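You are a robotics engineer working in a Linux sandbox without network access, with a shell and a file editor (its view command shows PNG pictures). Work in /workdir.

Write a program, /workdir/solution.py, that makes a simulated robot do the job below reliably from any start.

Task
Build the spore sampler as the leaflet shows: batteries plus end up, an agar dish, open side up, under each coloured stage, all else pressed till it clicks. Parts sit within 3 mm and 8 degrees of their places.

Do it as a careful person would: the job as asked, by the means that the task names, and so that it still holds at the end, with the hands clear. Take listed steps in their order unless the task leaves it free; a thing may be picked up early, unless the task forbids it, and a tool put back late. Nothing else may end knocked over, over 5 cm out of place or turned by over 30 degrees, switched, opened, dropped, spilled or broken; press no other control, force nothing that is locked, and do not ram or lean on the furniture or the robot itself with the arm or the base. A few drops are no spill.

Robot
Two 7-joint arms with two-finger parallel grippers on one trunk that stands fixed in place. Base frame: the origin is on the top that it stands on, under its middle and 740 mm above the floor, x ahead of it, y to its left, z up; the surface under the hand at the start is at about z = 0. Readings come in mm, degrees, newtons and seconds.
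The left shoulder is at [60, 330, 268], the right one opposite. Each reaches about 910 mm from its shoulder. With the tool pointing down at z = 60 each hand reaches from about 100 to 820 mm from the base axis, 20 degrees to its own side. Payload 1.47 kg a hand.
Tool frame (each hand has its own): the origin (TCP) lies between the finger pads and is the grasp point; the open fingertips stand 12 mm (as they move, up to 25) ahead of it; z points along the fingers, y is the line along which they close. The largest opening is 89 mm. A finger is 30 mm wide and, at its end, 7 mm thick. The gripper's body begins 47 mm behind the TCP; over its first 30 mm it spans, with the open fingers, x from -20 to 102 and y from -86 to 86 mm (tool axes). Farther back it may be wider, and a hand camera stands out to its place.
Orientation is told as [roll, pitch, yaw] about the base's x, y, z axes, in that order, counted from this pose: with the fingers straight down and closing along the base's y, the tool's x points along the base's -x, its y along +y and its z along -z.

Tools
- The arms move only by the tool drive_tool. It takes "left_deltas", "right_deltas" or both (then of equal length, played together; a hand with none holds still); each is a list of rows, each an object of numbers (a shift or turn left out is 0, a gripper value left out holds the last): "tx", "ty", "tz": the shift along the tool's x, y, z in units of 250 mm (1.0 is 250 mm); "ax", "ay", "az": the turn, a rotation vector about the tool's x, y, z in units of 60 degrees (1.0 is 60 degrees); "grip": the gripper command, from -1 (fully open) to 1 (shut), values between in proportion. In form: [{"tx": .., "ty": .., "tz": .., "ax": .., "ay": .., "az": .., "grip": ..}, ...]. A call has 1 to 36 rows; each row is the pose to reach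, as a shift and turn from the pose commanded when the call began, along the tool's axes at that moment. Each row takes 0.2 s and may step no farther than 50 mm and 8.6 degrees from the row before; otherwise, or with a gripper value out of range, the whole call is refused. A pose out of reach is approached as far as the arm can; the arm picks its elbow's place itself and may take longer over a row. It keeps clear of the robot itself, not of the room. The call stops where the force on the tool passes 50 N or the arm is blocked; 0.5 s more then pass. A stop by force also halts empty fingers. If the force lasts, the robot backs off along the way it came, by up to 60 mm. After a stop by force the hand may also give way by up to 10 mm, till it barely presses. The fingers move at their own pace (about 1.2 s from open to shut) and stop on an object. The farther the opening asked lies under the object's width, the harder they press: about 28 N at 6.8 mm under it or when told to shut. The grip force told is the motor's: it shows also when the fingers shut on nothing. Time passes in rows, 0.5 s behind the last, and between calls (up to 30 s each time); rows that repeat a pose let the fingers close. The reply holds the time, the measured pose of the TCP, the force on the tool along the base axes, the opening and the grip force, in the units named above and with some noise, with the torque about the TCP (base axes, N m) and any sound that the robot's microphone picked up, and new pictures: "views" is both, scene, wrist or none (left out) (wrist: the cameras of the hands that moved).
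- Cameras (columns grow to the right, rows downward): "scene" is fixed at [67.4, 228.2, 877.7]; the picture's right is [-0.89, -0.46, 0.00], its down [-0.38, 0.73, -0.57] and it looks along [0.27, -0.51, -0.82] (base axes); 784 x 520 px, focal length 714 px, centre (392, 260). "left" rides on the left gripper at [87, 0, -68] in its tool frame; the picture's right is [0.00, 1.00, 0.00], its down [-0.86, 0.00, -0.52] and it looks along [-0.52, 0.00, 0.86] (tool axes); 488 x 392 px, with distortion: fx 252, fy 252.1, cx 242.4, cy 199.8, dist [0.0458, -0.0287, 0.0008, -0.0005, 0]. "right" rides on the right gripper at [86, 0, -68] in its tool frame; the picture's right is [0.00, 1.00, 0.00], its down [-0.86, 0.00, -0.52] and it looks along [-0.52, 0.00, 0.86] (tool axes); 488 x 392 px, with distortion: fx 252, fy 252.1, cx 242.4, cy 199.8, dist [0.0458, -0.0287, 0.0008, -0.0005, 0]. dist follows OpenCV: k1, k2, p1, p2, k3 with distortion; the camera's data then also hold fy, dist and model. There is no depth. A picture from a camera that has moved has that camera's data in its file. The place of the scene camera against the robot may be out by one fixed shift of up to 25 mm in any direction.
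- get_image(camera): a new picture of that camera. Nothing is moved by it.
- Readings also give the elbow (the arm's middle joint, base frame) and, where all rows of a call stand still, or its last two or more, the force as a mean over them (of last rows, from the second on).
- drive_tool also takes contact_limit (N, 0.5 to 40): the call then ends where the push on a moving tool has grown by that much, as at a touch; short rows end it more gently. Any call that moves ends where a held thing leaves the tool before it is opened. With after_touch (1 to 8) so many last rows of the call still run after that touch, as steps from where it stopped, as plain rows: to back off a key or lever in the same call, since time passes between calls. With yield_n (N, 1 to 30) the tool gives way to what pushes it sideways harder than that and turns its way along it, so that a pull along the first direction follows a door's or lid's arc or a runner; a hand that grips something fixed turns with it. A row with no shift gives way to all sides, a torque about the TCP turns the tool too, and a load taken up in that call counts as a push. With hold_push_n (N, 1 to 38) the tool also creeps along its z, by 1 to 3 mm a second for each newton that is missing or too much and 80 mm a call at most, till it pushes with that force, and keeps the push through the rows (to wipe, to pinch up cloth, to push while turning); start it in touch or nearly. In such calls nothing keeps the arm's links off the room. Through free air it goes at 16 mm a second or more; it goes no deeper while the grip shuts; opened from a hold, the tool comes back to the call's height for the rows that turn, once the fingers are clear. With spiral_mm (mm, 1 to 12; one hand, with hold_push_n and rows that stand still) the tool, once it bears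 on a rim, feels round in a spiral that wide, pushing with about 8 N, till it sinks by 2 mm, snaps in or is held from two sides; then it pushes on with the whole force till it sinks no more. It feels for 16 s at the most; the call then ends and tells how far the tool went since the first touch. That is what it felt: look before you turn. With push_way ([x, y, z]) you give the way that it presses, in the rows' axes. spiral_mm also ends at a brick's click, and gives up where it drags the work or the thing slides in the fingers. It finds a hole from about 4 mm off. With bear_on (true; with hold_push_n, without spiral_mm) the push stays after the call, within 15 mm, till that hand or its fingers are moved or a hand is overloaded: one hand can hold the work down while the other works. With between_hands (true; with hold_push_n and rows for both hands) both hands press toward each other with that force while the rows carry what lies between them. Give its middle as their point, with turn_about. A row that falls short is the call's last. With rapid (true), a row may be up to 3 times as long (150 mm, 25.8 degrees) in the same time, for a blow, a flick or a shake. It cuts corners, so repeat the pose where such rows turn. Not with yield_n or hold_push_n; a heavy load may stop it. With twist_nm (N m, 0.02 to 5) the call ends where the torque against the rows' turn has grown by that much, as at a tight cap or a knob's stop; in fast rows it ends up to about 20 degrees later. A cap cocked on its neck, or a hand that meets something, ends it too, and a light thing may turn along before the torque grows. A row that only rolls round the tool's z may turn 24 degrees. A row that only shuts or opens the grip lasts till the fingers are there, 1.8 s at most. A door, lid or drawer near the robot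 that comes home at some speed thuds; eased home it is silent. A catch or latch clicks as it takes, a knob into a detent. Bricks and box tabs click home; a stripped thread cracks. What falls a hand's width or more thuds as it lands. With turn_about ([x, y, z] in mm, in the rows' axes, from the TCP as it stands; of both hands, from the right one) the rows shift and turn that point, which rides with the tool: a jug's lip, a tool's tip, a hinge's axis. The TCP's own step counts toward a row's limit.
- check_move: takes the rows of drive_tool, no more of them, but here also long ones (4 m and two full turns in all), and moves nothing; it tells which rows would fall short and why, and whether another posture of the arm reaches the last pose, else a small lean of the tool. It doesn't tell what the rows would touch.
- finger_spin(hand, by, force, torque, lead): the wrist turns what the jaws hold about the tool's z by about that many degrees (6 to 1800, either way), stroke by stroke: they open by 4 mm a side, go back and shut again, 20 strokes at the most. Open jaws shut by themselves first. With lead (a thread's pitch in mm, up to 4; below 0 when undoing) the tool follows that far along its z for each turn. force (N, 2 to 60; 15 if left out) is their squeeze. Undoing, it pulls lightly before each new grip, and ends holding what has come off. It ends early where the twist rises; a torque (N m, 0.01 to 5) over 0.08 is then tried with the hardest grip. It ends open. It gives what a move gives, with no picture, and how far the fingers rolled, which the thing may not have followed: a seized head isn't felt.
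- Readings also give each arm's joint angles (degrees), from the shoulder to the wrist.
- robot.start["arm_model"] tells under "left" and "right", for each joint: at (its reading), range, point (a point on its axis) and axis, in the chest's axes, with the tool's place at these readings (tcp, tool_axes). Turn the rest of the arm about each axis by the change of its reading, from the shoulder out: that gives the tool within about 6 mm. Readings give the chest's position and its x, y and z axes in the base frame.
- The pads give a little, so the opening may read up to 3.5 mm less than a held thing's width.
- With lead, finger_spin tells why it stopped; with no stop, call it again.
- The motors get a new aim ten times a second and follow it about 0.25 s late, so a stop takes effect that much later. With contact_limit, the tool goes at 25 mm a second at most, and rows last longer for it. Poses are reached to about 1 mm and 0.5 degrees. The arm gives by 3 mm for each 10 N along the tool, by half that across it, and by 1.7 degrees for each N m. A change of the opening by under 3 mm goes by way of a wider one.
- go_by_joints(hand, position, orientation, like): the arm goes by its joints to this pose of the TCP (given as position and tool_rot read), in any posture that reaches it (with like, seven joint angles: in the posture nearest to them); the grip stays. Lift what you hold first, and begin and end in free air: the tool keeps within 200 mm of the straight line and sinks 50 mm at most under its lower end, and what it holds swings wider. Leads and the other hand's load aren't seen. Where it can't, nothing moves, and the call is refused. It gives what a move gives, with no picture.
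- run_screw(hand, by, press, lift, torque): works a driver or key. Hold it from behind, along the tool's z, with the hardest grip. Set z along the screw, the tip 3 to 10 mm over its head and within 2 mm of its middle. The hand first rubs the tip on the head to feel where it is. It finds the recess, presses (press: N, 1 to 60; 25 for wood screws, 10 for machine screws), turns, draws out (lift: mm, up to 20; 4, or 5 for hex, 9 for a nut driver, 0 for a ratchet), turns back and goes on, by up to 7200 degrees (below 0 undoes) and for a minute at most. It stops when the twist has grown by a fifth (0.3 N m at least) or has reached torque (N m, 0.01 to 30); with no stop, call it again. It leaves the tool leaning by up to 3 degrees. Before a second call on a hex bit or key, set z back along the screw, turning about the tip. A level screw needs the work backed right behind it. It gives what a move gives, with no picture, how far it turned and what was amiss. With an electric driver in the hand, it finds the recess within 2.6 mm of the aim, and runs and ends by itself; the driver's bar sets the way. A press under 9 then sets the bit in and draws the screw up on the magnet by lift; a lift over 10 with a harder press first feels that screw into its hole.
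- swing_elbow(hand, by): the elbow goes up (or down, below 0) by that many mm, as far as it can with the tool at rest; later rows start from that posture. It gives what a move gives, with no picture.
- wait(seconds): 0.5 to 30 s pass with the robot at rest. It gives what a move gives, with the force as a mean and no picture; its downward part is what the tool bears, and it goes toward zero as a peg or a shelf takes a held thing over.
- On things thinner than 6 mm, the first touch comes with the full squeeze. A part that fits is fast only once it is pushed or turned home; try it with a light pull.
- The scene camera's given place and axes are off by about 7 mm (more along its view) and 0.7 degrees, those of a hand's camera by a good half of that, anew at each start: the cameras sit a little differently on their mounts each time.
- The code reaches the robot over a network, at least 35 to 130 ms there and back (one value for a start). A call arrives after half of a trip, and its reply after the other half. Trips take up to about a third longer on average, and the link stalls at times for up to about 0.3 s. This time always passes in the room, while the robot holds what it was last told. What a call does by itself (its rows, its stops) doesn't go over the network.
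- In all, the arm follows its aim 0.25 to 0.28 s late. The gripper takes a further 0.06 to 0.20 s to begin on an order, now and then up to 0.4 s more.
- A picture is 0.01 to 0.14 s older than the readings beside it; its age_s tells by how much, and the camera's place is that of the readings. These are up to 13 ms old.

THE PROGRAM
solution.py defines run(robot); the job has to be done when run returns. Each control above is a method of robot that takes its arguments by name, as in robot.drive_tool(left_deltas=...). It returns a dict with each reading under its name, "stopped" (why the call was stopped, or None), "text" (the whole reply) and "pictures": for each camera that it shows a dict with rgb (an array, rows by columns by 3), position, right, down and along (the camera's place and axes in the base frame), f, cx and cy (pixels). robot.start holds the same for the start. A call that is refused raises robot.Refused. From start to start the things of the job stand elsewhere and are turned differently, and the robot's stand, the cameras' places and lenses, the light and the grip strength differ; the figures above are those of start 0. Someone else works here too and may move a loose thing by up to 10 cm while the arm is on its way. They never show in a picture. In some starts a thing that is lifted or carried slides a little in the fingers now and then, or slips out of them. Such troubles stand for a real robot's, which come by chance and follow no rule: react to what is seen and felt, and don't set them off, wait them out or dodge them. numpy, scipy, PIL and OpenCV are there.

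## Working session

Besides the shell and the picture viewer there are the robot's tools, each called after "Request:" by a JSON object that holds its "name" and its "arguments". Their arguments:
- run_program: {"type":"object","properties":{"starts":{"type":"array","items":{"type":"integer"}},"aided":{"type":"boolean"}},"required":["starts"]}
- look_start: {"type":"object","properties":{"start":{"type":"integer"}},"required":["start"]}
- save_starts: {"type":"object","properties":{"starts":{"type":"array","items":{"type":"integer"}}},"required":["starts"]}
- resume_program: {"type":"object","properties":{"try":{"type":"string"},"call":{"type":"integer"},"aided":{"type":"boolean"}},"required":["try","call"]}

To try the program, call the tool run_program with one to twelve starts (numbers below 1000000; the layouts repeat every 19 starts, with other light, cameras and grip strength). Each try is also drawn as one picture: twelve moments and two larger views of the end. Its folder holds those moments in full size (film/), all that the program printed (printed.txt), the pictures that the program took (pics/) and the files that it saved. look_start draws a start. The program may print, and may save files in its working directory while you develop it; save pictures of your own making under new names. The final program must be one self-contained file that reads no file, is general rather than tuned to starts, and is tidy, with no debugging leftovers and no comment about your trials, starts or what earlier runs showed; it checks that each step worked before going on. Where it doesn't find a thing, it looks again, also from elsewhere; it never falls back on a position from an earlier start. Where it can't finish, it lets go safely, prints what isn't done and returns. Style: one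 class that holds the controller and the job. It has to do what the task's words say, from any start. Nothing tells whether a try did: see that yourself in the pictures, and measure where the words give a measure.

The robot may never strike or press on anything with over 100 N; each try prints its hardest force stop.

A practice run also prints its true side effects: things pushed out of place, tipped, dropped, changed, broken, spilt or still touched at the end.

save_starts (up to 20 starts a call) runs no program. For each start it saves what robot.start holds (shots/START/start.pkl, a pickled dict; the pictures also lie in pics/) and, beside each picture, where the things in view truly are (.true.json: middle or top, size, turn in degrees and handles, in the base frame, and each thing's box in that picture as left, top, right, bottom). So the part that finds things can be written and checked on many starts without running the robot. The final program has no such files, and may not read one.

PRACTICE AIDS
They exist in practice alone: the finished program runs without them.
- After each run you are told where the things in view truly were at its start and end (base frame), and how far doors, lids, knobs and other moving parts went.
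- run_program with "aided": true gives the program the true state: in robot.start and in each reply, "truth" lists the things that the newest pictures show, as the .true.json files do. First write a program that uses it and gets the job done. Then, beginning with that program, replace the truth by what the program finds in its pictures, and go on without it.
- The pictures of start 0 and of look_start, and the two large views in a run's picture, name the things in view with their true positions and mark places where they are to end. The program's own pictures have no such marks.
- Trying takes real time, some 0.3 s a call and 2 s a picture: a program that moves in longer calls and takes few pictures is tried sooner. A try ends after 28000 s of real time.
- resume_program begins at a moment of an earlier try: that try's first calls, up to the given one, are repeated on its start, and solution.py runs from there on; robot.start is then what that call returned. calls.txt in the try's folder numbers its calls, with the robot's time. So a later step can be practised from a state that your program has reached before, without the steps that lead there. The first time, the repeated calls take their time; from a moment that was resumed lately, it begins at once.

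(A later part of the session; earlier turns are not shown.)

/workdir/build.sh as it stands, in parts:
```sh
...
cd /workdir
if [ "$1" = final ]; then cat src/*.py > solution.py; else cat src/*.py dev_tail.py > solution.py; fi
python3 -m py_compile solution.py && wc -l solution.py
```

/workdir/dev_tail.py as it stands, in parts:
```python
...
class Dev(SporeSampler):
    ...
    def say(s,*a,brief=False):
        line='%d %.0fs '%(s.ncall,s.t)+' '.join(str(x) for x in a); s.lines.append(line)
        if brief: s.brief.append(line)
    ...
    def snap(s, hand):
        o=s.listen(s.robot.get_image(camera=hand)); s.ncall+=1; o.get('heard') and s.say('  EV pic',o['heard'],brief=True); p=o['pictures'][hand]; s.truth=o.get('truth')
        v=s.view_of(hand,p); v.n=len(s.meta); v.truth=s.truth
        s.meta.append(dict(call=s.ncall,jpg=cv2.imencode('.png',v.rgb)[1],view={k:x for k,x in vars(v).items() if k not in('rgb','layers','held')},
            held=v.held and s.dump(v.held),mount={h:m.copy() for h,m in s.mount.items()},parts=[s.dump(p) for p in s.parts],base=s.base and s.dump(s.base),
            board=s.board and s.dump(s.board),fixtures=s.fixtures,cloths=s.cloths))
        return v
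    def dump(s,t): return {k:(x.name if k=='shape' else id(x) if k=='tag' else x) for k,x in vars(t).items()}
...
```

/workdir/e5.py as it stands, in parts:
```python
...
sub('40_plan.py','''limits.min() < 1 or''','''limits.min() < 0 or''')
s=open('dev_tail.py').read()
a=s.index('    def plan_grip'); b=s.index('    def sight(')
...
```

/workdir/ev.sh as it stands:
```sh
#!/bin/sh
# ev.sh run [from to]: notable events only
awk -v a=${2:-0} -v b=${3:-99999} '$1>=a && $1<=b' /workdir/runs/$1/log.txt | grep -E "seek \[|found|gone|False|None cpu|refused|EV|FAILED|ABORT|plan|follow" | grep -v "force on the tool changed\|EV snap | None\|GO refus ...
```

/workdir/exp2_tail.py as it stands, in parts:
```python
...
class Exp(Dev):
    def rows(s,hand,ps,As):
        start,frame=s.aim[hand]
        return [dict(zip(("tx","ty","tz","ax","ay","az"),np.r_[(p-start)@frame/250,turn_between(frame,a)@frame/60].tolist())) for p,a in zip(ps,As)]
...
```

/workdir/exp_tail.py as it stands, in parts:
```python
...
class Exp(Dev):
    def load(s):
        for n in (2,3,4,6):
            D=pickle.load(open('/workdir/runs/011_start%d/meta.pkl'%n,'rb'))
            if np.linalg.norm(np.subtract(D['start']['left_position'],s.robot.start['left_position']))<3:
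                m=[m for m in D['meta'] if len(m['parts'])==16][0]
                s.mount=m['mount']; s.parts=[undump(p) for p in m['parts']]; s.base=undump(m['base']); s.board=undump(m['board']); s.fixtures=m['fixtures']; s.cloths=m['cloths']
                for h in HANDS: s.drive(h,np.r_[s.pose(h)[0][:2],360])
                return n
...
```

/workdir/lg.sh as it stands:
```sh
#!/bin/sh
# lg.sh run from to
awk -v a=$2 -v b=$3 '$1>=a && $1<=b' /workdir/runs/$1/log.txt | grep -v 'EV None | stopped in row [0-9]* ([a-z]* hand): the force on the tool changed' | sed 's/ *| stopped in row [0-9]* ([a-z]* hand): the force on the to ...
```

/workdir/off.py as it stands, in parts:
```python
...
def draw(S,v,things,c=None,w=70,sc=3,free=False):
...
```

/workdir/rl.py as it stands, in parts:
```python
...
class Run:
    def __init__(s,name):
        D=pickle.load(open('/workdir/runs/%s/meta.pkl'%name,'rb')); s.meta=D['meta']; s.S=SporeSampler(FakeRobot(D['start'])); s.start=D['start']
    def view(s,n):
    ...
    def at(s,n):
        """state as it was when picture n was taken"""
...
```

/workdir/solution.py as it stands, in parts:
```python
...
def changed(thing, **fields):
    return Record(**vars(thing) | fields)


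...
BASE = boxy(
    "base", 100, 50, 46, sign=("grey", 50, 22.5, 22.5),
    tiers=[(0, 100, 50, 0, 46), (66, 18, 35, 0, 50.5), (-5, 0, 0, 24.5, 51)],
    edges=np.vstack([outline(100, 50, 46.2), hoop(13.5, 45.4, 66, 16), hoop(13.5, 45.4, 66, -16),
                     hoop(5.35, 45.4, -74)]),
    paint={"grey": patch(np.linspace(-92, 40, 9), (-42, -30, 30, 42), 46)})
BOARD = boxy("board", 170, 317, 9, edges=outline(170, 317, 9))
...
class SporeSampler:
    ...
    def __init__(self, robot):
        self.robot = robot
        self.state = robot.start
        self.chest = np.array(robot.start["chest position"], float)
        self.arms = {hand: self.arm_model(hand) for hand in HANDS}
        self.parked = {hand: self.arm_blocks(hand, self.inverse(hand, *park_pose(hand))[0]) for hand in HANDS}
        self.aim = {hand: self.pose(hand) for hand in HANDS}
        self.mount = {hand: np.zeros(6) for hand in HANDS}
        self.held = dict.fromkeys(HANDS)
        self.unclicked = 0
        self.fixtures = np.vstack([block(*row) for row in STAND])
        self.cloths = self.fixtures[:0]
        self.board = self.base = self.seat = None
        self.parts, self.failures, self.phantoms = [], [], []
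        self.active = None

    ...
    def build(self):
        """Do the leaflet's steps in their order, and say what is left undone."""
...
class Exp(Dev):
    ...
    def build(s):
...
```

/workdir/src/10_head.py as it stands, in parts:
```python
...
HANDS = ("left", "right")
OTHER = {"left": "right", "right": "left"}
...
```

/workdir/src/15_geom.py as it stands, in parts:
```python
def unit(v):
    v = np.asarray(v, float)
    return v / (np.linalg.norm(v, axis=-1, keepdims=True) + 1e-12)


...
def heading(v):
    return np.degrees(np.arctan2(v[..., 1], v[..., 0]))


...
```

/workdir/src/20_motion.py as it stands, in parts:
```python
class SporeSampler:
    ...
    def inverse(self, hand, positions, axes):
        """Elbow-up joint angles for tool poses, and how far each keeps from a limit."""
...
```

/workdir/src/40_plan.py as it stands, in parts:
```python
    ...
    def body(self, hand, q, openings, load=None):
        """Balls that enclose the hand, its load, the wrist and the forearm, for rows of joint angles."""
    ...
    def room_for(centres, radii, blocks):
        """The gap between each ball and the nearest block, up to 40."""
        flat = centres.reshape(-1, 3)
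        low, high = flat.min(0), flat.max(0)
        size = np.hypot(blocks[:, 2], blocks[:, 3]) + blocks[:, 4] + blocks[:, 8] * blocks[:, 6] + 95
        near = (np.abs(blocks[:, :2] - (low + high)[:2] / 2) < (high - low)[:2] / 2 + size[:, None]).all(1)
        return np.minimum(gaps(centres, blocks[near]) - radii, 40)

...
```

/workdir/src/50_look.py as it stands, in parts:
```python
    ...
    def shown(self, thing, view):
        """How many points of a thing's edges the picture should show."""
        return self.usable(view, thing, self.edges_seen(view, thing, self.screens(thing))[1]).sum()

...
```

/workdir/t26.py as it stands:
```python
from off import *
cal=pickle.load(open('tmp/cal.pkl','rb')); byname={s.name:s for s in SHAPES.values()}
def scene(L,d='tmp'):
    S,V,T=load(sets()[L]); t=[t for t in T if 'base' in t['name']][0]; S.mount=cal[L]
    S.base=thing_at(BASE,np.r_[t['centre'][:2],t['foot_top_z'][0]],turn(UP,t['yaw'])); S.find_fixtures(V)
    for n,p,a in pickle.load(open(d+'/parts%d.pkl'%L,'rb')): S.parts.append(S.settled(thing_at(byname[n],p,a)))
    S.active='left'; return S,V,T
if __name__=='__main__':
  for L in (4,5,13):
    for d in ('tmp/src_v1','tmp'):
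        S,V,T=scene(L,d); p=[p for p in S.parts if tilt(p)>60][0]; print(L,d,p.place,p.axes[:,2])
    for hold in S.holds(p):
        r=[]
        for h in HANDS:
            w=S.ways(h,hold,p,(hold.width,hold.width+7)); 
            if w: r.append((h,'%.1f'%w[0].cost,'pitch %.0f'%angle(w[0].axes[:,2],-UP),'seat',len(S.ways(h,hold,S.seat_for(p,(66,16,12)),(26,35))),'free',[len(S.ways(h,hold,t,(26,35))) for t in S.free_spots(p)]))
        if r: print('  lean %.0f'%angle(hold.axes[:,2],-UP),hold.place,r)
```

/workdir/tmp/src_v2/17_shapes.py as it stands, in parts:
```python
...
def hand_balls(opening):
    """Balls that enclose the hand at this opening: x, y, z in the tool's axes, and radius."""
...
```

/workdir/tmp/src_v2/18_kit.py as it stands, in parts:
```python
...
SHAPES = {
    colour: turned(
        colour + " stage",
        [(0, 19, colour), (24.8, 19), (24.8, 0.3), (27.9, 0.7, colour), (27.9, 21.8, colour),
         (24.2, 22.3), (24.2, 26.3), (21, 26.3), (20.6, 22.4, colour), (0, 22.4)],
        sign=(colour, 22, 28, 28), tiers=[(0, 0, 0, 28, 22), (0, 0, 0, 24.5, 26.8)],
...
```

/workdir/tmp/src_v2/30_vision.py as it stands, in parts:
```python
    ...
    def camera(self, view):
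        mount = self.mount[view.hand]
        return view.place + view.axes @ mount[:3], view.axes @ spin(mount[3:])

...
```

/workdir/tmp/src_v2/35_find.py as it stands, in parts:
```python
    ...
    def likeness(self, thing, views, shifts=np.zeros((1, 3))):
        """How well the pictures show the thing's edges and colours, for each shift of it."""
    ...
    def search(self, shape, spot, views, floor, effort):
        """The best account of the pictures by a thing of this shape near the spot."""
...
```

```bash
cd /workdir && cat > t36.py <<'E'
from t26 import *
import re
S,V,T=scene(4)
D=pickle.load(open('runs/018_start4/data.pkl','rb')); rows=[]; C=Counter()
for hand,ps,a,w,qo,t in D:
    m=re.search(r'\(row (\d): ([^;]*); short by ([\d.]+) mm and ([\d.]+)',t)
    if not m or m[1]=='1' or float(m[4])>1: C['skip',m and m[1]]+=1; continue
    p=ps[1]+unit(ps[0]-ps[1])*float(m[3]); q,l=S.inverse(hand,p,a)
    c,r=S.body(hand,q,[w]); g=S.room_for(c,r,S.parked[OTHER[hand]])[0]; i=g.argmin(); n=len(hand_balls(w))
    rows.append((hand,m[2],w,p,a,q[0],l[0],g.min(),i,qo)); C[hand,m[2][:40]]+=1
print(C); pickle.dump(rows,open('tmp/probe2.pkl','wb'))
B=hand_balls(50)
for hand in HANDS:
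  for key in ('body','other','joint'):
    R=[r for r in rows if r[0]==hand and key in r[1]]
    if not R: continue
    print(hand,key,len(R),'gap pct',np.percentile([r[7] for r in R],[0,10,50,90,100]).round(),'lim',np.percentile([r[6] for r in R],[0,10,50,90,100]).round())
    if key!='joint':
      for i in sorted({r[8] for r in R}): print('   ball',i,B[i].round() if i<len(B) else 'arm',[(int(r[7]),int(r[3][2]),int(r[2])) for r in R if r[8]==i][:14])
E
python3 t36.py | sed 's/, / /g' | cut -c1-260
```

```text
Counter({('right' "the arm would meet the robot's body"): 203 ('left' "the arm would meet the robot's body"): 77 ('skip' '1'): 28 ('left' 'the arm would meet the other arm'): 16 ('right' 'joint 4 at its end (1 is at the shoulder'): 6})
left body 77 gap pct [-20. -11.   2.  12.  14.] lim [-4.  6. 33. 54. 64.]
   ball 0 [-14.  26.  22.   1.] [(3 35 35) (14 35 35) (0 25 35) (12 60 88) (0 25 35) (0 35 55)]
   ball 4 [14. 26. 22.  1.] [(11 110 54) (3 60 54) (3 35 88)]
   ball 5 [-14.  31.  22.   1.] [(12 60 35) (6 35 35) (11 25 55) (7 25 55) (11 35 88) (12 25 88) (3 35 35) (9 35 35) (13 25 55) (-4 110 55) (9 60 55) (4 60 55) (4 35 55) (12 60 55)]
   ball 8 [ 7. 31. 22.  1.] [(9 35 55)]
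   ball 9 [14. 31. 22.  1.] [(9 60 35) (1 35 54) (7 35 88) (-7 110 88) (7 25 88) (5 35 35) (-5 110 35) (9 60 55) (9 25 88) (0 25 88)]
   ball 19 [  0.  64. -50.  12.] [(-3 60 35) (1 60 55) (0 35 88) (-4 110 88) (0 25 88) (-14 110 88)]
   ball 26 [-14. -26.  22.   1.] [(4 25 35) (5 35 88) (0 25 55) (2 60 88) (-10 25 88)]
   ball 30 [ 14. -26.  22.   1.] [(7 35 54)]
   ball 31 [-14. -31.  22.   1.] [(9 60 35) (-8 110 35) (10 35 35) (-4 25 55) (-1 60 88) (0 35 88)]
   ball 35 [ 14. -31.  22.   1.] [(4 25 34) (6 60 34) (0 110 34) (-2 25 34) (-2 110 34) (-5 110 54) (0 25 54) (-7 110 54) (-5 110 88)]
   ball 44 [  0. -53. -38.  12.] [(-20 110 88)]
   ball 52 [-39.   0. -92.  21.] [(0 60 35)]
   ball 54 [ 91.   0. -80.  23.] [(-6 25 34) (1 35 88) (11 25 88) (-13 35 35) (-12 60 54) (-13 60 54) (-10 110 54) (-11 60 54) (7 60 88) (-2 35 88)]
   ball 56 [  50.    0. -112.   23.] [(-16 60 54)]
left other 16 gap pct [-23. -19. -12.  -5.  -2.] lim [-2.  7. 45. 55. 59.]
   ball 0 [-14.  26.  22.   1.] [(-4 110 35)]
   ball 19 [  0.  64. -50.  12.] [(-2 110 88) (-6 110 88)]
   ball 25 [   0.   16. -108.   36.] [(-10 60 35) (-18 60 55)]
   ball 52 [-39.   0. -92.  21.] [(-6 110 35) (-19 110 88)]
   ball 54 [ 91.   0. -80.  23.] [(-13 110 54) (-8 110 88) (-17 110 88) (-6 110 35) (-12 60 35) (-12 110 54) (-11 60 88)]
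   ball 55 [ 70.   0. -96.  23.] [(-22 110 35)]
   ball 56 [  50.    0. -112.   23.] [(-18 60 35)]
right body 203 gap pct [-39. -15.   2.  13.  40.] lim [-6.  1. 12. 29. 34.]
   ball 0 [-14.  26.  22.   1.] [(6 60 35) (-14 35 88) (9 60 88) (4 35 34) (-4 25 34) (8 25 55) (0 25 55) (13 60 55) (13 25 55) (13 35 88) (40 25 88) (2 110 88) (1 110 88) (8 110 54)]
   ball 4 [14. 26. 22.  1.] [(13 60 54) (6 25 54)]
   ball 5 [-14.  31.  22.   1.] [(5 60 34) (12 35 54) (8 25 54) (-1 110 88) (1 35 88) (3 25 35) (8 25 35) (0 110 35) (-6 110 55) (12 35 55) (13 35 55) (-13 35 55) (11 25 55) (9 60 55)]
   ball 6 [-7. 31. 22.  1.] [(11 35 54) (13 60 88)]
   ball 8 [ 7. 31. 22.  1.] [(1 60 88) (7 60 88) (-5 110 88)]
   ball 9 [14. 31. 22.  1.] [(8 25 34) (0 110 34) (11 60 34) (10 35 34) (14 60 34) (4 25 34) (9 25 34) (4 25 34) (0 110 54) (12 60 54) (1 110 88) (12 25 88) (12 25 88) (22 60 35)]
   ball 19 [  0.  64. -50.  12.] [(-4 110 34) (6 60 54) (4 25 54) (-1 110 88)]
   ball 26 [-14. -26.  22.   1.] [(-6 25 35) (2 110 88) (13 35 88) (4 35 54) (-1 110 54) (-10 25 87) (-5 110 87)]
   ball 30 [ 14. -26.  22.   1.] [(-5 60 87)]
   ball 31 [-14. -31.  22.   1.] [(1 110 35) (10 25 34) (3 110 34) (4 60 34) (0 110 55) (-2 25 55) (7 35 55) (5 35 88) (2 110 88) (0 110 88) (3 25 34) (13 60 34) (4 25 34) (-3 110 34)]
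   ball 33 [  0. -31.  22.   1.] [(12 35 54)]
   ball 34 [  7. -31.  22.   1.] [(0 110 54)]
   ball 35 [ 14. -31.  22.   1.] [(11 60 34) (0 110 34) (2 35 34) (4 60 87) (-4 25 87) (10 60 34) (10 60 34) (6 60 34) (13 35 34) (8 35 54) (1 110 54) (13 25 54) (1 110 87) (14 25 87)]
   ball 45 [  0. -64. -50.  12.] [(-6 110 34) (-4 60 34) (-2 110 34) (-4 110 54) (-4 110 87) (7 60 54)]
   ball 54 [ 91.   0. -80.  23.] [(-10 25 34) (9 25 54) (-12 60 54) (-2 60 88) (-6 110 55) (-7 35 34) (-10 60 34) (-10 25 34) (8 60 34) (-5 25 54) (-4 35 54) (-10 60 54) (-5 25 87) (-17 110 87)]
   ball 65 arm [(-14 60 34) (-36 25 34) (0 25 54) (-13 60 54) (-9 60 54) (-28 35 54) (3 60 88) (-15 35 88) (14 35 88) (-13 60 88) (-11 25 88) (-4 60 35) (-35 25 35) (-16 60 35)]
right joint 6 gap pct [-35. -33. -27. -20. -13.] lim [-6. -3. -0.  0.  0.]
```

```bash
cd /workdir && cat > t37.py <<'E'
from t26 import *
S,V,T=scene(4)
rows=pickle.load(open('tmp/probe2.pkl','rb')); out=[]
for hand,why,w,p,a,q,l,g,i,qo in rows:
    if 'body' not in why or i>35 or i in (17,18,19): continue
    c,r=S.body(hand,q[None],[w]); c=c[0]; d=c-(60,-330,0); rr=np.hypot(d[:,0],d[:,1])-r; j=rr.argmin()
    out.append((c[j,2],rr[j],heading(d[j])))
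out=np.array(out)
for lo,hi in ((-50,0),(0,10),(10,20),(20,30),(30,40),(40,55),(55,80),(80,140)):
    m=(out[:,0]>=lo)&(out[:,0]<hi); print(lo,hi,m.sum(),m.any() and np.percentile(out[m,1],[0,25,50,75,100]).round())
m=out[:,0]<60; o=out[m]; print([(int(a),int(b)) for a,b in sorted(zip(o[:,2],o[:,1]))])
E
python3 t37.py | sed 's/, / /g'
```

```text
-50 0 0 False
0 10 1 [56. 56. 56. 56. 56.]
10 20 6 [67. 71. 74. 77. 80.]
20 30 6 [69. 72. 73. 76. 78.]
30 40 12 [72. 78. 80. 83. 86.]
40 55 11 [73. 77. 81. 85. 85.]
55 80 18 [71. 79. 81. 83. 86.]
80 140 11 [64. 66. 67. 74. 85.]
[(-51 78) (-29 83) (-19 84) (0 84) (5 85) (7 79) (8 77) (10 86) (16 85) (16 71) (16 77) (19 84) (21 82) (21 75) (27 83) (28 81) (31 80) (31 77) (32 83) (37 71) (39 81) (40 82) (40 81) (40 81) (41 73) (45 79) (46 78) (49 78) (49 72) (50 77) (52 76) (52 79) (53 73) (57 69) (59 76) (60 75) (67 71) (71 71) (72 72) (77 56) (84 67) (87 75)]
```

```bash
cd /workdir && ./ev.sh 014_start44 | grep -v "plan.*seat True\|travel False" | head -30; echo; ./ev.sh 014_start48 | grep -v "plan.*seat True\|travel False" | tail -8; echo; ./ev.sh 014_start49 | grep -v "plan.*seat True\|travel False" | head -14; echo; ./ev.sh 014_start43 | grep -v "plan.*seat True\|travel False" | head -24
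```

```text
71 149s EV None | LEFT TOOL w 0.0
72 151s seek [302 -135 88] {'battery': 1}
80 164s found [28 31] battery [302 -139 9] tilt 0 like 0.39 match 0.75 ERR[0 0 -0] tilt0
137 264s seek [179 -447 15] {'cover': 1}
147 280s found [42 45] cover [181 -446 5] tilt 9 like 0.72 match 0.85
158 318s gone [46] flow meter [303 -297 9] tilt 0 like 0.33 match 0.66 ERR[-0 0 -0] tilt0
158 318s seek [303 -297 46] {'meter': 1}
167 330s found [47 50] flow meter [304 -297 9] tilt 0 like 0.46 match 0.77 ERR[0 0 -0] tilt0
171 340s gone [51] flow meter [304 -297 9] tilt 0 like 0.46 match 0.77 ERR[0 0 -0] tilt0
171 340s seek [304 -297 46] {'meter': 1}
180 353s found [52 55] flow meter [304 -297 9] tilt 0 like 0.45 match 0.89 ERR[0 0 -0] tilt0
184 362s gone [56] flow meter [304 -297 9] tilt 0 like 0.45 match 0.89 ERR[0 0 -0] tilt0
184 362s seek [304 -297 46] {'meter': 1}
193 375s found [57 60] flow meter [304 -297 9] tilt 0 like 0.43 match 0.89 ERR[0 0 -0] tilt0
197 384s gone [61] flow meter [304 -297 9] tilt 0 like 0.43 match 0.89 ERR[0 0 -0] tilt0
197 384s seek [304 -297 46] {'meter': 1}
206 397s found [62 65] flow meter [304 -297 9] tilt 0 like 0.46 match 0.89 ERR[0 0 -0] tilt0
210 406s gone [66] flow meter [304 -297 9] tilt 0 like 0.46 match 0.89 ERR[0 0 -0] tilt0
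210 406s seek [304 -297 46] {'meter': 1}
219 418s found [67 70] flow meter [304 -297 9] tilt 0 like 0.45 match 0.87 ERR[0 0 -0] tilt0
223 427s gone [71] flow meter [304 -297 9] tilt 0 like 0.45 match 0.87 ERR[0 0 -0] tilt0
223 427s seek [304 -297 46] {'meter': 1}
232 439s found [72 75] flow meter [304 -297 9] tilt 0 like 0.43 match 0.93 ERR[0 0 -0] tilt0
236 448s gone [76] flow meter [304 -297 9] tilt 0 like 0.43 match 0.93 ERR[0 0 -0] tilt0
236 448s seek [304 -297 46] {'meter': 1}
245 461s found [77 80] flow meter [304 -297 9] tilt 0 like 0.45 match 0.91 ERR[0 0 -0] tilt0
249 470s gone [81] flow meter [304 -297 9] tilt 0 like 0.45 match 0.91 ERR[0 0 -0] tilt0
249 470s seek [304 -297 46] {'meter': 1}
258 482s found [82 85] flow meter [304 -296 9] tilt 0 like 0.46 match 0.85 ERR[0 1 -0] tilt0
262 492s gone [86] flow meter [304 -296 9] tilt 0 like 0.46 match 0.85 ERR[0 1 -0] tilt0

473 649s EV pop | None w 6.9
479 654s EV pop | None w 6.9
495 667s EV pop | None w 6.8
503 674s seek [173 44 26] {'cone': 1}
511 685s found [85 88] inlet cone [178 44 6] tilt 14 like 0.61 match 0.72 ERR[-0 -0 -0] tilt14
516 691s seek [173 44 25] {'cone': 1}
525 705s found [91 94] inlet cone [105 90 0] tilt 0 like 0.63 match 0.80 ERR[-0 0 0] tilt0
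586 782s FAILED cap

118 217s seek [265 -435 15] {'cover': 1}
126 227s found [36 39] cover [265 -433 4] tilt 6 like 0.72 match 0.88
131 237s seek [265 -434 15] {'cover': 1}
140 249s found [42 45] cover [191 -470 0] tilt 0 like 0.71 match 0.87
152 271s EV thud | LEFT TOOL w 0.1
153 272s seek [393 -218 141] {'cover': 1}
161 284s found [48 51] cover [254 -424 6] tilt 13 like 0.47 match 0.65
161 284s seek [253 -426 16] {'cover': 1}
169 296s found [52 55] cover [255 -452 0] tilt 0 like 0.71 match 0.87
198 335s lower cover False from [0 -0 11] to [0 -0 5] F [-0 -0 0] un 1
372 537s seek [543 181 17] {'green': 1}
380 550s found [85 88] green stage [541 181 5] tilt 12 like 0.71 match 0.85 ERR[-0 -0 -0] tilt13
481 669s seek [172 -281 13] {'dish': 1}
489 679s found [102 105] agar dish [174 -282 5] tilt 14 like 0.75 match 0.87 ERR[0 -1 0] tilt16

83 174s seek [570 -301 12] {'battery': 1}
93 192s found [31 34] battery [546 -298 13] tilt 92 like 0.54 match 0.76 ERR[0 -1 -0] tilt90
93 192s plan battery [546 -298 13] tilt 92 None
93 192s plan battery [546 -298 13] tilt 92 None
93 192s plan battery [546 -298 13] tilt 92 right cost 17 lean 88 w 26 open 38 seat False
93 192s plan battery [477 -300 21] tilt 90 None
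93 192s plan battery [477 -300 21] tilt 90 right cost 21 lean 60 w 26 open 38 seat False
120 255s seek [502 -300 21] {'battery': 1}
129 268s found [39 42] battery [477 -301 21] tilt 90 like 0.57 match 0.86 ERR[-0 -0 -0] tilt90
129 268s plan battery [477 -301 21] tilt 90 None
129 268s plan battery [477 -301 21] tilt 90 right cost 20 lean 45 w 26 open 38 seat False
180 363s seek [155 -32 15] {'cover': 1}
188 374s found [52 55] cover [319 -107 47] tilt 11 like 0.48 match 0.59
188 374s seek [320 -105 58] {'cover': 1}
196 386s found [56 59] cover [157 -32 4] tilt 6 like 0.78 match 0.94
196 386s seek [156 -32 15] {'cover': 1}
204 400s found [60 63] cover [318 -107 48] tilt 11 like 0.49 match 0.59
204 400s seek [319 -105 58] {'cover': 1}
212 412s found [64 67] cover [156 -32 4] tilt 6 like 0.77 match 0.93
212 412s seek [155 -32 14] {'cover': 1}
220 426s found [68 71] cover [157 -32 5] tilt 7 like 0.67 match 0.84
225 439s seek [155 -32 16] {'cover': 1}
234 451s found [74 77] cover [318 -107 49] tilt 10 like 0.47 match 0.61
234 451s seek [319 -106 59] {'cover': 1}
```

```bash
cd /workdir && ./lg.sh 014_start48 445 590 | grep -v "sight v\|stop stopped\|GO refused" | cut -c1-200 | head -60
```

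```text
447 626s lower red stage True from [0.6 -0.5 10.7] to [0.1 0.6 2.2] F [0.0 -1.2 -0.7] un 2
457 636s EV snap | None w 6.1
461 639s EV pop snap | None w 6.1
473 649s EV pop | None w 6.9
479 654s EV pop | None w 6.9
480 655s EV snap | None w 6.1
495 667s EV pop | None w 6.8
501 671s EV snap | None w 6.8
501 671s home red stage True calls 53 3.1/-0 2.3/0 1.9/1 1.8/2 0.6/3snap 0.5/4 0.5/6 0.5/7 0.5/9pop snap 0.4/10 7.8/-1 7.2/1 7.3/0 2.8/-0 1.8/0 1.8/-0 0.9/2 0.9
503 674s == install cone
503 674s seek [173.9 44.5 26.3] {'cone': 1}
511 685s found [85 88] inlet cone [178.8 44.7 6.5] tilt 14.1 like 0.61 match 0.72 ERR[-0.0 -0.3 -0.1] tilt14 cpu 1
511 685s seek done {}
511 685s plan inlet cone [178.8 44.7 6.5] tilt 14 left cost 4.2 lean 0 w 20 open 32 seat True cpu 0.5
516 691s seek [173.7 44.8 25.9] {'cone': 1}
525 705s found [91 94] inlet cone [105.2 90.1 0.0] tilt 0.0 like 0.63 match 0.80 ERR[-0.8 0.1 0.0] tilt0 cpu 1
525 705s seek done {}
525 705s plan inlet cone [105.2 90.1 0.0] tilt 0 right cost 3.0 lean 0 w 20 open 32 seat True cpu 0.3
536 722s grip True w 19.9 at [105.1 89.7 53.3]
540 726s held v97 inlet cone [392.5 -177.5 244.1] tilt 0.2 like 0.57 match 0.69 ERR[-0.5 -0.4 0.1] tilt0 change [-0.4 -0.5 0.0] 0.2 deg
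542 730s held v98 inlet cone [393.4 -176.3 174.9] tilt 0.3 like 0.57 match 0.68 ERR[-0.6 -0.2 -0.1] tilt0 change [-0.5 0.1 0.0] 0.1 deg
548 737s lower inlet cone True from [-0.4 -0.4 11.1] to [0.2 -0.4 2.5] F [0.1 0.6 -0.6] un 1
559 747s EV snap | None w 5.3
560 748s home inlet cone True calls 11 7.4/-0 7.4/0 3.3/0 2.3/0 2.1/2 1.2/3snap 8.6/1
561 750s == install cap
561 750s plan dust cap [190.5 -230.6 9.0] tilt 0 left cost 6.4 lean 0 w 27 open 39 seat True cpu 1.0
564 758s travel False left [574.1 292.8 308.2] -> [190.5 -230.6 117.3] cpu 0.1
564 758s plan dust cap [190.5 -230.6 9.0] tilt 0 left cost 4.5 lean 0 w 27 open 39 seat True cpu 0.8
566 760s travel False left [574.1 292.8 308.2] -> [190.5 -230.6 117.3] cpu 0.1
566 760s plan dust cap [190.5 -230.6 9.0] tilt 0 left cost 4.7 lean 0 w 27 open 39 seat True cpu 0.8
568 762s travel False left [574.1 292.8 308.2] -> [190.5 -230.6 117.3] cpu 0.1
568 762s plan dust cap [190.5 -230.6 9.0] tilt 0 left cost 4.9 lean 0 w 27 open 39 seat True cpu 0.9
570 764s travel False left [574.1 292.8 308.2] -> [190.5 -230.6 117.3] cpu 0.1
570 764s plan dust cap [190.5 -230.6 9.0] tilt 0 left cost 5.0 lean 0 w 27 open 39 seat True cpu 0.8
572 766s travel False left [574.1 292.8 308.2] -> [190.5 -230.6 117.3] cpu 0.1
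572 766s plan dust cap [190.5 -230.6 9.0] tilt 0 left cost 5.1 lean 0 w 27 open 39 seat True cpu 0.9
574 768s travel False left [574.1 292.8 308.2] -> [190.5 -230.6 117.3] cpu 0.1
574 768s plan dust cap [190.5 -230.6 9.0] tilt 0 left cost 5.3 lean 0 w 27 open 39 seat True cpu 1.0
576 769s travel False left [574.1 292.8 308.2] -> [190.5 -230.6 117.3] cpu 0.1
576 769s plan dust cap [190.5 -230.6 9.0] tilt 0 left cost 5.4 lean 0 w 27 open 39 seat True cpu 0.9
578 771s travel False left [574.1 292.8 308.2] -> [190.5 -230.6 117.3] cpu 0.1
578 771s plan dust cap [190.5 -230.6 9.0] tilt 0 left cost 6.0 lean 0 w 27 open 39 seat True cpu 0.9
580 773s travel False left [574.1 292.8 308.2] -> [190.5 -230.6 117.3] cpu 0.1
580 773s plan dust cap [190.5 -230.6 9.0] tilt 0 left cost 7.3 lean 0 w 27 open 39 seat True cpu 1.7
582 776s travel False left [574.1 292.8 308.2] -> [190.5 -230.6 117.3] cpu 0.1
582 776s plan dust cap [190.5 -230.6 9.0] tilt 0 left cost 7.6 lean 15 w 27 open 39 seat True cpu 1.7
584 778s travel False left [574.1 292.8 308.2] -> [191.9 -229.8 120.3] cpu 0.1
584 778s plan dust cap [190.5 -230.6 9.0] tilt 0 left cost 12.0 lean 30 w 27 open 39 seat True cpu 3.0
586 782s travel False left [574.1 292.8 308.2] -> [194.1 -230.6 121.5] cpu 0.1
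586 782s FAILED cap
```

```bash
cd /workdir && cat > t33.py <<'E'
from rl import *
ims=[]
for st,n in ((44,46),(44,51),(41,None),(42,None)):
    R=Run('014_start%d'%st)
    if n is None:
        import re
        l=[l for l in open('runs/014_start%d/log.txt'%st) if ' gone ' in l][0]; print(l); n=int(re.search(r'gone \[(\d+)',l)[1])
    S,v=R.at(n); m=[p for p in S.parts if p.shape is SHAPES['meter']][0]
    print(S.shown(m,v),S.likeness(m,[v])[0],np.linalg.norm(S.camera(v)[0]-m.place))
    ims.append(draw(S,v,[m],w=70,sc=3,free=True))
cv2.imwrite('tmp/a.png',np.hstack(ims)[...,::-1])
E
python3 t33.py
```

```text
45 [0.11] 327.35371210076437
44 [0.07] 328.1323927218807
280 409s   gone [62] flow meter [294.9, 38.5, 9.0] tilt 0.0 like 0.62 match 0.79 ERR[-0.1, -0.5, -0.6] tilt0

71 [0.06] 310.52057143378437
66 144s   gone [27] flow meter [323.9, -246.0, 9.0] tilt 0.0 like 0.43 match 0.91 ERR[-1.1, 0.0, -0.6] tilt0

57 [0.1] 257.8840789374903
```

View /workdir/tmp/a.png

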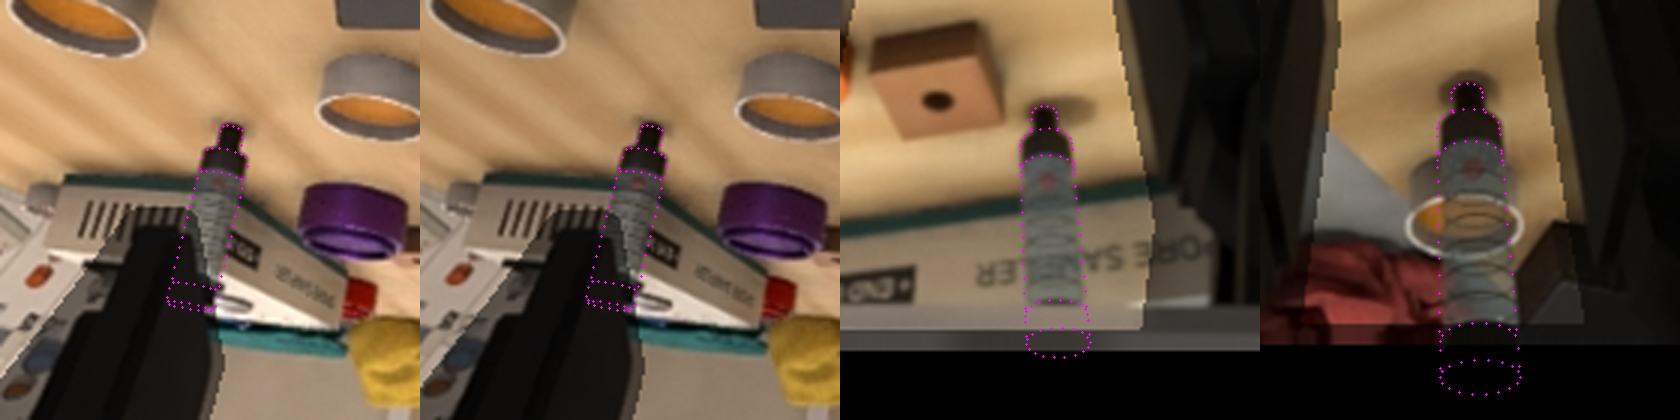

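```bash
cd /workdir && grep -H "EV.*pop" runs/014_*/log.txt | cut -c10-60; ./lg.sh 014_start48 400 447 | grep -v "sight v\|GO refused" | cut -c1-200 | tail -22; grep "home red" runs/014_start48/log.txt; grep -h "home" runs/014_*/log.txt | grep -v cover | sed 's/.*home //; s/ True calls [0-9]*//; s/ stage//' | awk '{printf "%s:",$1; for(i=2;i<=NF;i++) if($i ~ /snap/) printf " %s",$i; printf " | "}' | sed 's/snap//g' | cut -c1-1500
```

```text
start38/log.txt:699 940s   EV pop | None w 20.0
start38/log.txt:713 952s   EV pop | None w 4.7
start38/log.txt:727 964s   EV pop | None w 5.4
start38/log.txt:730 966s   EV pop | None w 5.4
start38/log.txt:732 967s   EV pop | None w 5.3
start38/log.txt:744 977s   EV pop | None w 5.3
start38/log.txt:746 979s   EV pop | None w 5.3
start38/log.txt:749 981s   EV pop | None w 5.3
start39/log.txt:498 730s   EV pop | None w 56.0
start39/log.txt:513 745s   EV pop, snap | None w 5.
start39/log.txt:515 747s   EV pop | None w 5.8
start39/log.txt:526 756s   EV pop | None w 6.4
start39/log.txt:542 770s   EV pop | None w 6.3
start39/log.txt:549 775s   EV pop | None w 6.5
start39/log.txt:693 938s   EV pop | None w 5.6
start39/log.txt:704 947s   EV pop | None w 5.6
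start39/log.txt:709 951s   EV pop | None w 5.6
start40/log.txt:139 238s   EV pop | None w 42.6
start40/log.txt:555 744s   EV snap, pop | None w 3.
start40/log.txt:557 746s   EV pop | None w 3.8
start40/log.txt:560 748s   EV pop, snap | None w 3.
start40/log.txt:571 757s   EV pop | None w 4.9
start40/log.txt:574 760s   EV pop | None w 4.9
start40/log.txt:576 761s   EV pop | None w 4.9
start40/log.txt:589 772s   EV pop, snap | None w 5.
start40/log.txt:591 774s   EV snap, pop | None w 4.
start40/log.txt:592 774s   EV pop | None w 5.5
start40/log.txt:594 776s   EV pop | None w 5.6
start40/log.txt:595 777s   EV pop | None w 5.6
start40/log.txt:633 819s   EV pop | None w 5.9
start40/log.txt:644 828s   EV pop | None w 5.3
start40/log.txt:646 830s   EV pop, snap | None w 5.
start40/log.txt:648 831s   EV pop | None w 5.6
start40/log.txt:650 833s   EV pop | None w 5.6
start45/log.txt:545 765s   EV pop | None w 26.5
start45/log.txt:563 784s   EV pop, pop, snap | None
start45/log.txt:575 794s   EV pop, pop | None w 6.0
start45/log.txt:578 797s   EV pop, pop | None w 6.0
start45/log.txt:593 810s   EV pop, pop | None w 6.0
start45/log.txt:597 814s   EV pop | None w 6.0
start46/log.txt:371 584s   EV pop | stopped in row 
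start46/log.txt:428 648s   EV pop | None w 5.0
start46/log.txt:430 650s   EV pop, pop | None w 5.4
start46/log.txt:441 661s   EV pop | None w 4.8
start46/log.txt:443 663s   EV pop | None w 4.8
start46/log.txt:449 668s   EV pop | None w 5.1
start48/log.txt:416 587s   EV pop | stopped in row 
start48/log.txt:461 639s   EV pop, snap | None w 6.
start48/log.txt:473 649s   EV pop | None w 6.9
start48/log.txt:479 654s   EV pop | None w 6.9
start48/log.txt:495 667s   EV pop | None w 6.8
405 572s grip True w 38.3 at [107.5 -463.3 33.8]
409 577s held v78 agar dish [389.5 -176.9 221.6] tilt 1.4 like 0.60 match 0.62 ERR[-2.3 -0.9 -0.9] tilt0 change [-2.7 0.7 2.5] 1.2 deg
413 582s held v79 agar dish [392.6 -176.0 153.4] tilt 0.1 like 0.60 match 0.62 ERR[-1.4 -2.0 -1.1] tilt1 change [0.0 0.5 -0.0] 0.0 deg
416 587s EV pop
419 590s lower agar dish True from [-0.2 -0.2 11.1] to [-0.2 0.2 -0.0] F [-0.1 -1.1 -0.1] un 1
422 593s sits True v80 agar dish [393.5 -175.1 142.7] tilt 0.6 like 0.66 match 0.88 ERR[-0.5 -1.1 -0.8] tilt0 off [0.7 0.7 0.4]
422 593s == install red
422 593s plan red stage [157.2 -160.5 0.0] tilt 0 left cost 5.0 lean 0 w 56 open 68 seat True cpu 0.7
435 612s grip True w 55.2 at [157.0 -160.2 25.1]
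439 616s held v83 red stage [392.0 -175.9 222.6] tilt 0.2 like 0.67 match 0.47 ERR[-0.9 -0.8 0.1] tilt0 change [0.8 0.4 0.0] 0.2 deg
441 620s held v84 red stage [392.8 -175.8 154.1] tilt 0.2 like 0.67 match 0.50 ERR[-1.2 -0.8 -0.4] tilt0 change [-0.2 -0.3 0.0] 0.0 deg
447 626s lower red stage True from [0.6 -0.5 10.7] to [0.1 0.6 2.2] F [0.0 -1.2 -0.7] un 2
501 671s   home red stage True calls 53 3.1/-0 2.3/0 1.9/1 1.8/2 0.6/3snap 0.5/4 0.5/6 0.5/7 0.5/9pop, snap 0.4/10 7.8/-1 7.2/1 7.3/0 2.8/-0 1.8/0 1.8/-0 0.9/2 0.9/5 0.9/4 0.8/5 0.7/7pop 0.6/8 0.5/9 0.6/10 0.4/11 0.4/12 0.3/14pop 7.5/-0snap 6.2/0 7.4/-0 7.3/1 6.0/1 3.4/0 2.3/-0 1.4/0 1.5/-0 0.6/3 0.6/2 0.5/6 0.5/5 0.5/7 0.4/8 0.3/10pop 0.3/12 0.3/11 0.2/15 0.2/15 0.4/19 0.4/7snap
purple: 0.1/3 | blue: 0.1/3 | green: 0.3/3 | yellow: 0.5/2 | red: 0.6/2 | inlet: 1.0/2 8.1/0 1.0/8 8.2/-0 0.9/1 1.0/10 | flow: 1.1/0 | purple: 3.4/3 | blue: 0.1/3 | green: 0.5/3 | yellow: 0.3/2  0.4/1 0.5/2 | red: 0.3/2 | inlet: 0.6/4 | dust: 2.8/9 1.9/9 2.2/1, ,  | flow: 0.7/3 | purple: -0.3/3 | blue: -0.2/3 | green: -0.5/2 | yellow: 0.2/4 | red: 0.4/2 | inlet: 0.8/2,  8.7/-1 0.6/12 8.3/0  0.6/12, 0.6/14 8.1/-0 | dust: 7.7/-0  1.8/8 1.5/15 2.1/0, ,  | flow: 0.6/2 | purple: -0.6/4 | blue: -0.6/4 | green: 0.7/2 | yellow: 0.2/4 | purple: 0.5/3 | blue: 0.6/3 | green: 0.9/3 | purple: 2.9/2 | blue: 0.2/2 | green: -0.0/3 | yellow: 0.4/2 | red: 0.4/2 | inlet: 0.6/4 | dust:  1.8/0,  1.7/7,  9.0/-0 2.1/3 1.6/6 | flow: 0.5/4 | purple: 0.6/3 | blue: 0.8/3 | green: 0.5/3 | yellow: 0.6/2 0.3/18 0.8/1,  0.3/17 | purple: 0.2/3 | blue: -0.1/2 | green: 0.1/3 | yellow: 0.4/3 | purple: 0.4/3 | blue: 0.8/3 | green: 0.4/2 | yellow: 0.9/2 | red: 0.6/3  7.5/-0 0.4/7 | inlet: 1.2/3 | purple: 0.5/6 | blue: 0.7/2 | green: 0.7/2 | yellow: 0.2/5 | 
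```

```bash
cd /workdir && for s in 38 39 40 45 46 48; do echo "== $s"; grep -E "EV (snap|pop|pic)|== install|home" runs/014_start$s/log.txt | sed 's/|.*//; s/calls.*//' | awk '/== install/{printf "[%s]", $5; next} /home/{printf "H "; next} {n=gsub(/snap/,"s"); m=gsub(/pop/,"p"); c+=n-m; $1="";$2="";$3=""; gsub(/[ ,]/,""); printf "%s(%d) ",$0,c} END{print ""}' | sed 's/\[battery\]//g; s/\[dish\]/d/g'; done; grep -h "home inlet\|home dust" runs/014_start38/log.txt runs/014_start39/log.txt runs/014_start45/log.txt | cut -c1-520
```

```text
== 38
[cover]s(1) H d[purple]s(2) H d[blue]s(3) H d[green]s(4) H d[yellow]s(5) H d[red]s(6) H [cone]p(5) s(6) p(5) s(6) p(5) s(6) p(5) p(4) s(5) s(6) p(5) p(4) s(5) p(4) H [cap]s(5) s(6) [meter]s(7) H 
== 39
[cover]s(1) H d[purple]s(2) H d[blue]s(3) H d[green]s(4) H d[yellow]p(3) s(4) ps(4) p(3) s(4) p(3) s(4) p(3) p(2) H s(3) d[red]s(4) H [cone]s(5) H [cap]p(4) s(5) p(4) s(5) p(4) sss(7) H [meter]s(8) H 
== 40
[cover]s(1) p(0) s(1) H d[purple]s(2) H d[blue]s(3) H d[green]s(4) H d[yellow]s(5) H d[red]s(6) H [cone]sp(6) p(5) ps(5) s(6) p(5) p(4) s(5) p(4) s(5) ps(5) sp(5) p(4) s(5) p(4) p(3) s(4) H [cap]s(5) p(4) s(5) p(4) ps(4) s(5) p(4) s(5) p(4) sss(7) H [meter]s(8) H 
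== 45
[cover]s(1) H d[purple]s(2) H d[blue]s(3) H d[green]s(4) H d[yellow]s(5) H d[red]s(6) H [cone]s(7) H [cap]p(6) pps(5) ss(7) pp(5) ss(7) pp(5) s(6) s(7) pp(5) p(4) s(5) H s(6) [meter]s(7) H 
== 46
[cover]s(1) H d[purple]s(2) H d[blue]s(3) H d[green]s(4) H dp(3) [yellow]s(4) p(3) s(4) pp(2) ss(4) p(3) p(2) s(3) p(2) H d
== 48
[cover]s(1) H d[purple]s(2) H d[blue]s(3) H d[green]s(4) H d[yellow]s(5) H dp(4) [red]s(5) ps(5) p(4) p(3) s(4) p(3) s(4) H [cone]s(5) H [cap]
753 984s   home inlet cone True calls 53 6.8/-1 6.8/0 2.9/0 2.2/1 1.8/3 1.0/2snap 1.0/4 0.9/6 0.7/8pop 0.7/9 0.7/12 8.1/0snap 6.9/0 6.9/-0 7.8/-0 7.6/-0 4.0/-0 3.1/-1 1.9/-0 0.9/-0 0.9/3 0.9/4 0.9/5pop 1.0/8snap 0.9/10 0.8/10pop 0.8/12 0.5/14pop 8.2/-0snap 7.0/1 7.0/0 6.7/-0 6.7/-0 4.1/1 2.8/0 1.6/-1 0.9/1snap 0.9/3 0.9/4 1.1/6pop 1.1/8 0.9/9pop 1.0/10snap 1.0/11 0.6/13pop 0.6/15 0.7/16 0.6/18 8.5/-0
653 894s   home inlet cone True calls 11 7.1/0 3.2/-0 2.6/0 1.8/0 1.7/2 0.6/4snap 7.7/1
718 959s   home dust cap True calls 35 3.9/1 3.3/0 3.2/1 3.1/4 3.0/6 2.8/7pop 2.8/9snap 7.8/0 6.6/-0 6.7/1 7.5/0 7.5/0 3.2/1 3.2/1 3.1/3 3.0/4 2.8/8pop 2.8/9 2.7/9 1.9/9snap 1.7/11 1.5/13pop 1.5/14 7.7/0 7.7/0 7.4/0 6.4/0 6.5/-0 2.9/-1 2.2/1snap, snap, snap 8.5/-1
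521 735s   home inlet cone True calls 11 6.0/-0 6.2/1 3.0/0 2.3/-1 1.7/3 0.6/4snap 7.8/-1
603 819s   home dust cap True calls 54 7.2/-0 7.1/1 3.0/-0 2.9/1 2.8/4 2.7/4 2.6/7 2.6/8 2.5/10 1.6/9pop, pop, snap 1.6/10 7.7/0 7.7/0 6.6/-0 8.0/0 7.7/0 2.3/-0 1.8/0snap, snap 1.8/3 1.8/3 1.8/5 1.5/6pop, pop 1.7/7snap, snap 1.7/8 1.5/9pop, pop 1.3/10 1.4/12 1.3/13 9.0/-0snap 8.1/-1 6.8/-0 6.4/-0 6.5/1 2.9/0 2.1/-0 2.1/3snap 2.0/4 2.0/6 1.9/7 1.6/8pop, pop 1.6/9 1.6/12 1.6/11 1.3/12pop 1.2/12 1.2/17 1.1/18 1.1/18 1.1/21 1.6/6snap
```

```bash
cd /workdir; grep -n "install\|held v" runs/014_start45/log.txt | tail -12 | cut -c1-150; ./ev.sh 014_start45 0 520 | grep -v "plan\|EV" | head; cat > mkres.py <<'E'
"""mkres.py RUN n tail.py : build a solution.py that starts from the state of picture n"""
import pickle,sys,base64,zlib,glob
run,n,tail=sys.argv[1],int(sys.argv[2]),sys.argv[3]
D=pickle.load(open('runs/%s/meta.pkl'%run,'rb')); m=D['meta'][n]
def plain(x):
    import numpy as np
    if isinstance(x,np.ndarray): return ('nd',x.tolist())
    if isinstance(x,np.generic): return x.item()
    if isinstance(x,dict): return {k:plain(v) for k,v in x.items()}
    if isinstance(x,list): return [plain(v) for v in x]
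    return x
st={k:m[k] for k in ('held','mount','parts','base','board','fixtures','cloths')}; st['hand']=m['view']['hand']; st['tool']=list(m['view']['tool']); st['arm_model']=D['start']['arm_model']
src=''.join(open(f).read() for f in sorted(glob.glob('src/*.py')))+open('dev_tail.py').read()
src+='\nSTATE=%r\n'%plain(st)+'''
def unplain(x):
    if isinstance(x,tuple) and x and x[0]=='nd': return np.array(x[1])
    if isinstance(x,dict): return {k:unplain(v) for k,v in x.items()}
    if isinstance(x,list): return [unplain(v) for v in x]
    return x
def restored(cls,robot):
    st=unplain(STATE); robot.start.setdefault('arm_model',st['arm_model']); s=cls(robot)
    byname={x.name:x for x in list(SHAPES.values())+[BASE,BOARD]}; un=lambda d: d and Record(**dict(d,shape=byname[d['shape']]))
    s.mount=st['mount']; s.parts=[un(p) for p in st['parts']]; s.base=un(st['base']); s.board=un(st['board']); s.fixtures=st['fixtures']; s.cloths=st['cloths']
    s.active=h=st['hand']; p,R=st['tool']; t=un(st['held']); s.limit=1e9
    if t: s.held[h]=changed(t,place=(t.place-p)@R,axes=R.T@t.axes)
    return s
def run(robot):
    s=restored(Exp,robot)
    try: s.build()
    except BaseException: s.say(traceback.format_exc()[-900:],brief=True); print(s.brief[-1])
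    open('log.txt','w').write('\\n'.join(s.lines)+'\\n')
    pickle.dump(dict(meta=s.meta,start={k:v for k,v in robot.start.items() if k!='pictures'}),open('meta.pkl','wb'))
'''+open(tail).read()
open('solution.py','w').write(src); compile(src,'s','exec'); print('call',m['call'])
E
```

```text
167:445 642s == install red
172:458 658s   held v87 red stage [392.8, 123.5, 222.8] tilt 0.1 like 0.59 match 0.42 ERR[-0.2, -0.5, 0.3] tilt0 change [0.1, 0.0, 0.0] 0.0 deg
175:462 664s   held v88 red stage [393.0, 124.3, 154.6] tilt 0.2 like 0.59 match 0.44 ERR[-0.0, 0.4, 0.1] tilt0 change [0.3, 0.2, 0.0] 0.0 deg
179:482 687s == install cone
184:499 709s   held v91 inlet cone [393.7, 125.0, 245.6] tilt 0.2 like 0.45 match 0.46 ERR[-0.4, -0.0, 0.6] tilt0 change [-0.2, -0.1, 0.0] 0.0 deg
187:503 714s   held v92 inlet cone [392.9, 124.1, 175.7] tilt 0.2 like 0.45 match 0.51 ERR[-0.2, 0.1, -0.3] tilt0 change [-0.1, 0.0, -0.0] 0.0 deg
191:522 737s == install cap
196:535 752s   held v95 dust cap [394.0, 121.9, 270.2] tilt 2.6 like 0.55 match 0.69 ERR[0.8, -1.8, -2.9] tilt0 change [-2.3, 0.1, 2.3] 2.7 deg
199:539 757s   held v96 dust cap [392.8, 123.4, 211.8] tilt 0.1 like 0.55 match 0.58 ERR[0.8, -1.6, -2.3] tilt3 change [-0.3, -0.2, -0.0] 0.0 deg
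215:604 820s == install meter
220:620 837s   held v99 flow meter [394.8, 192.5, 120.9] tilt 0.3 like 0.39 match 0.67 ERR[0.7, -1.5, -1.7] tilt0 change [-1.8, -0.3, 2.6] 0.2 deg
222:624 843s   held v100 flow meter [393.3, 193.3, 60.0] tilt 0.2 like 0.39 match 0.63 ERR[1.2, -2.8, -2.6] tilt0 change [-0.7, 0.1, -0.0] 0.2 deg
117 213s seek [162 98 16] {'cover': 1}
125 226s found [36 39] cover [164 98 6] tilt 8 like 0.75 match 0.81 ERR[-0 -0 -0] tilt8
192 315s travel False right [393 125 145] -> [225 364 114]
194 318s travel False right [393 125 145] -> [225 364 114]
```

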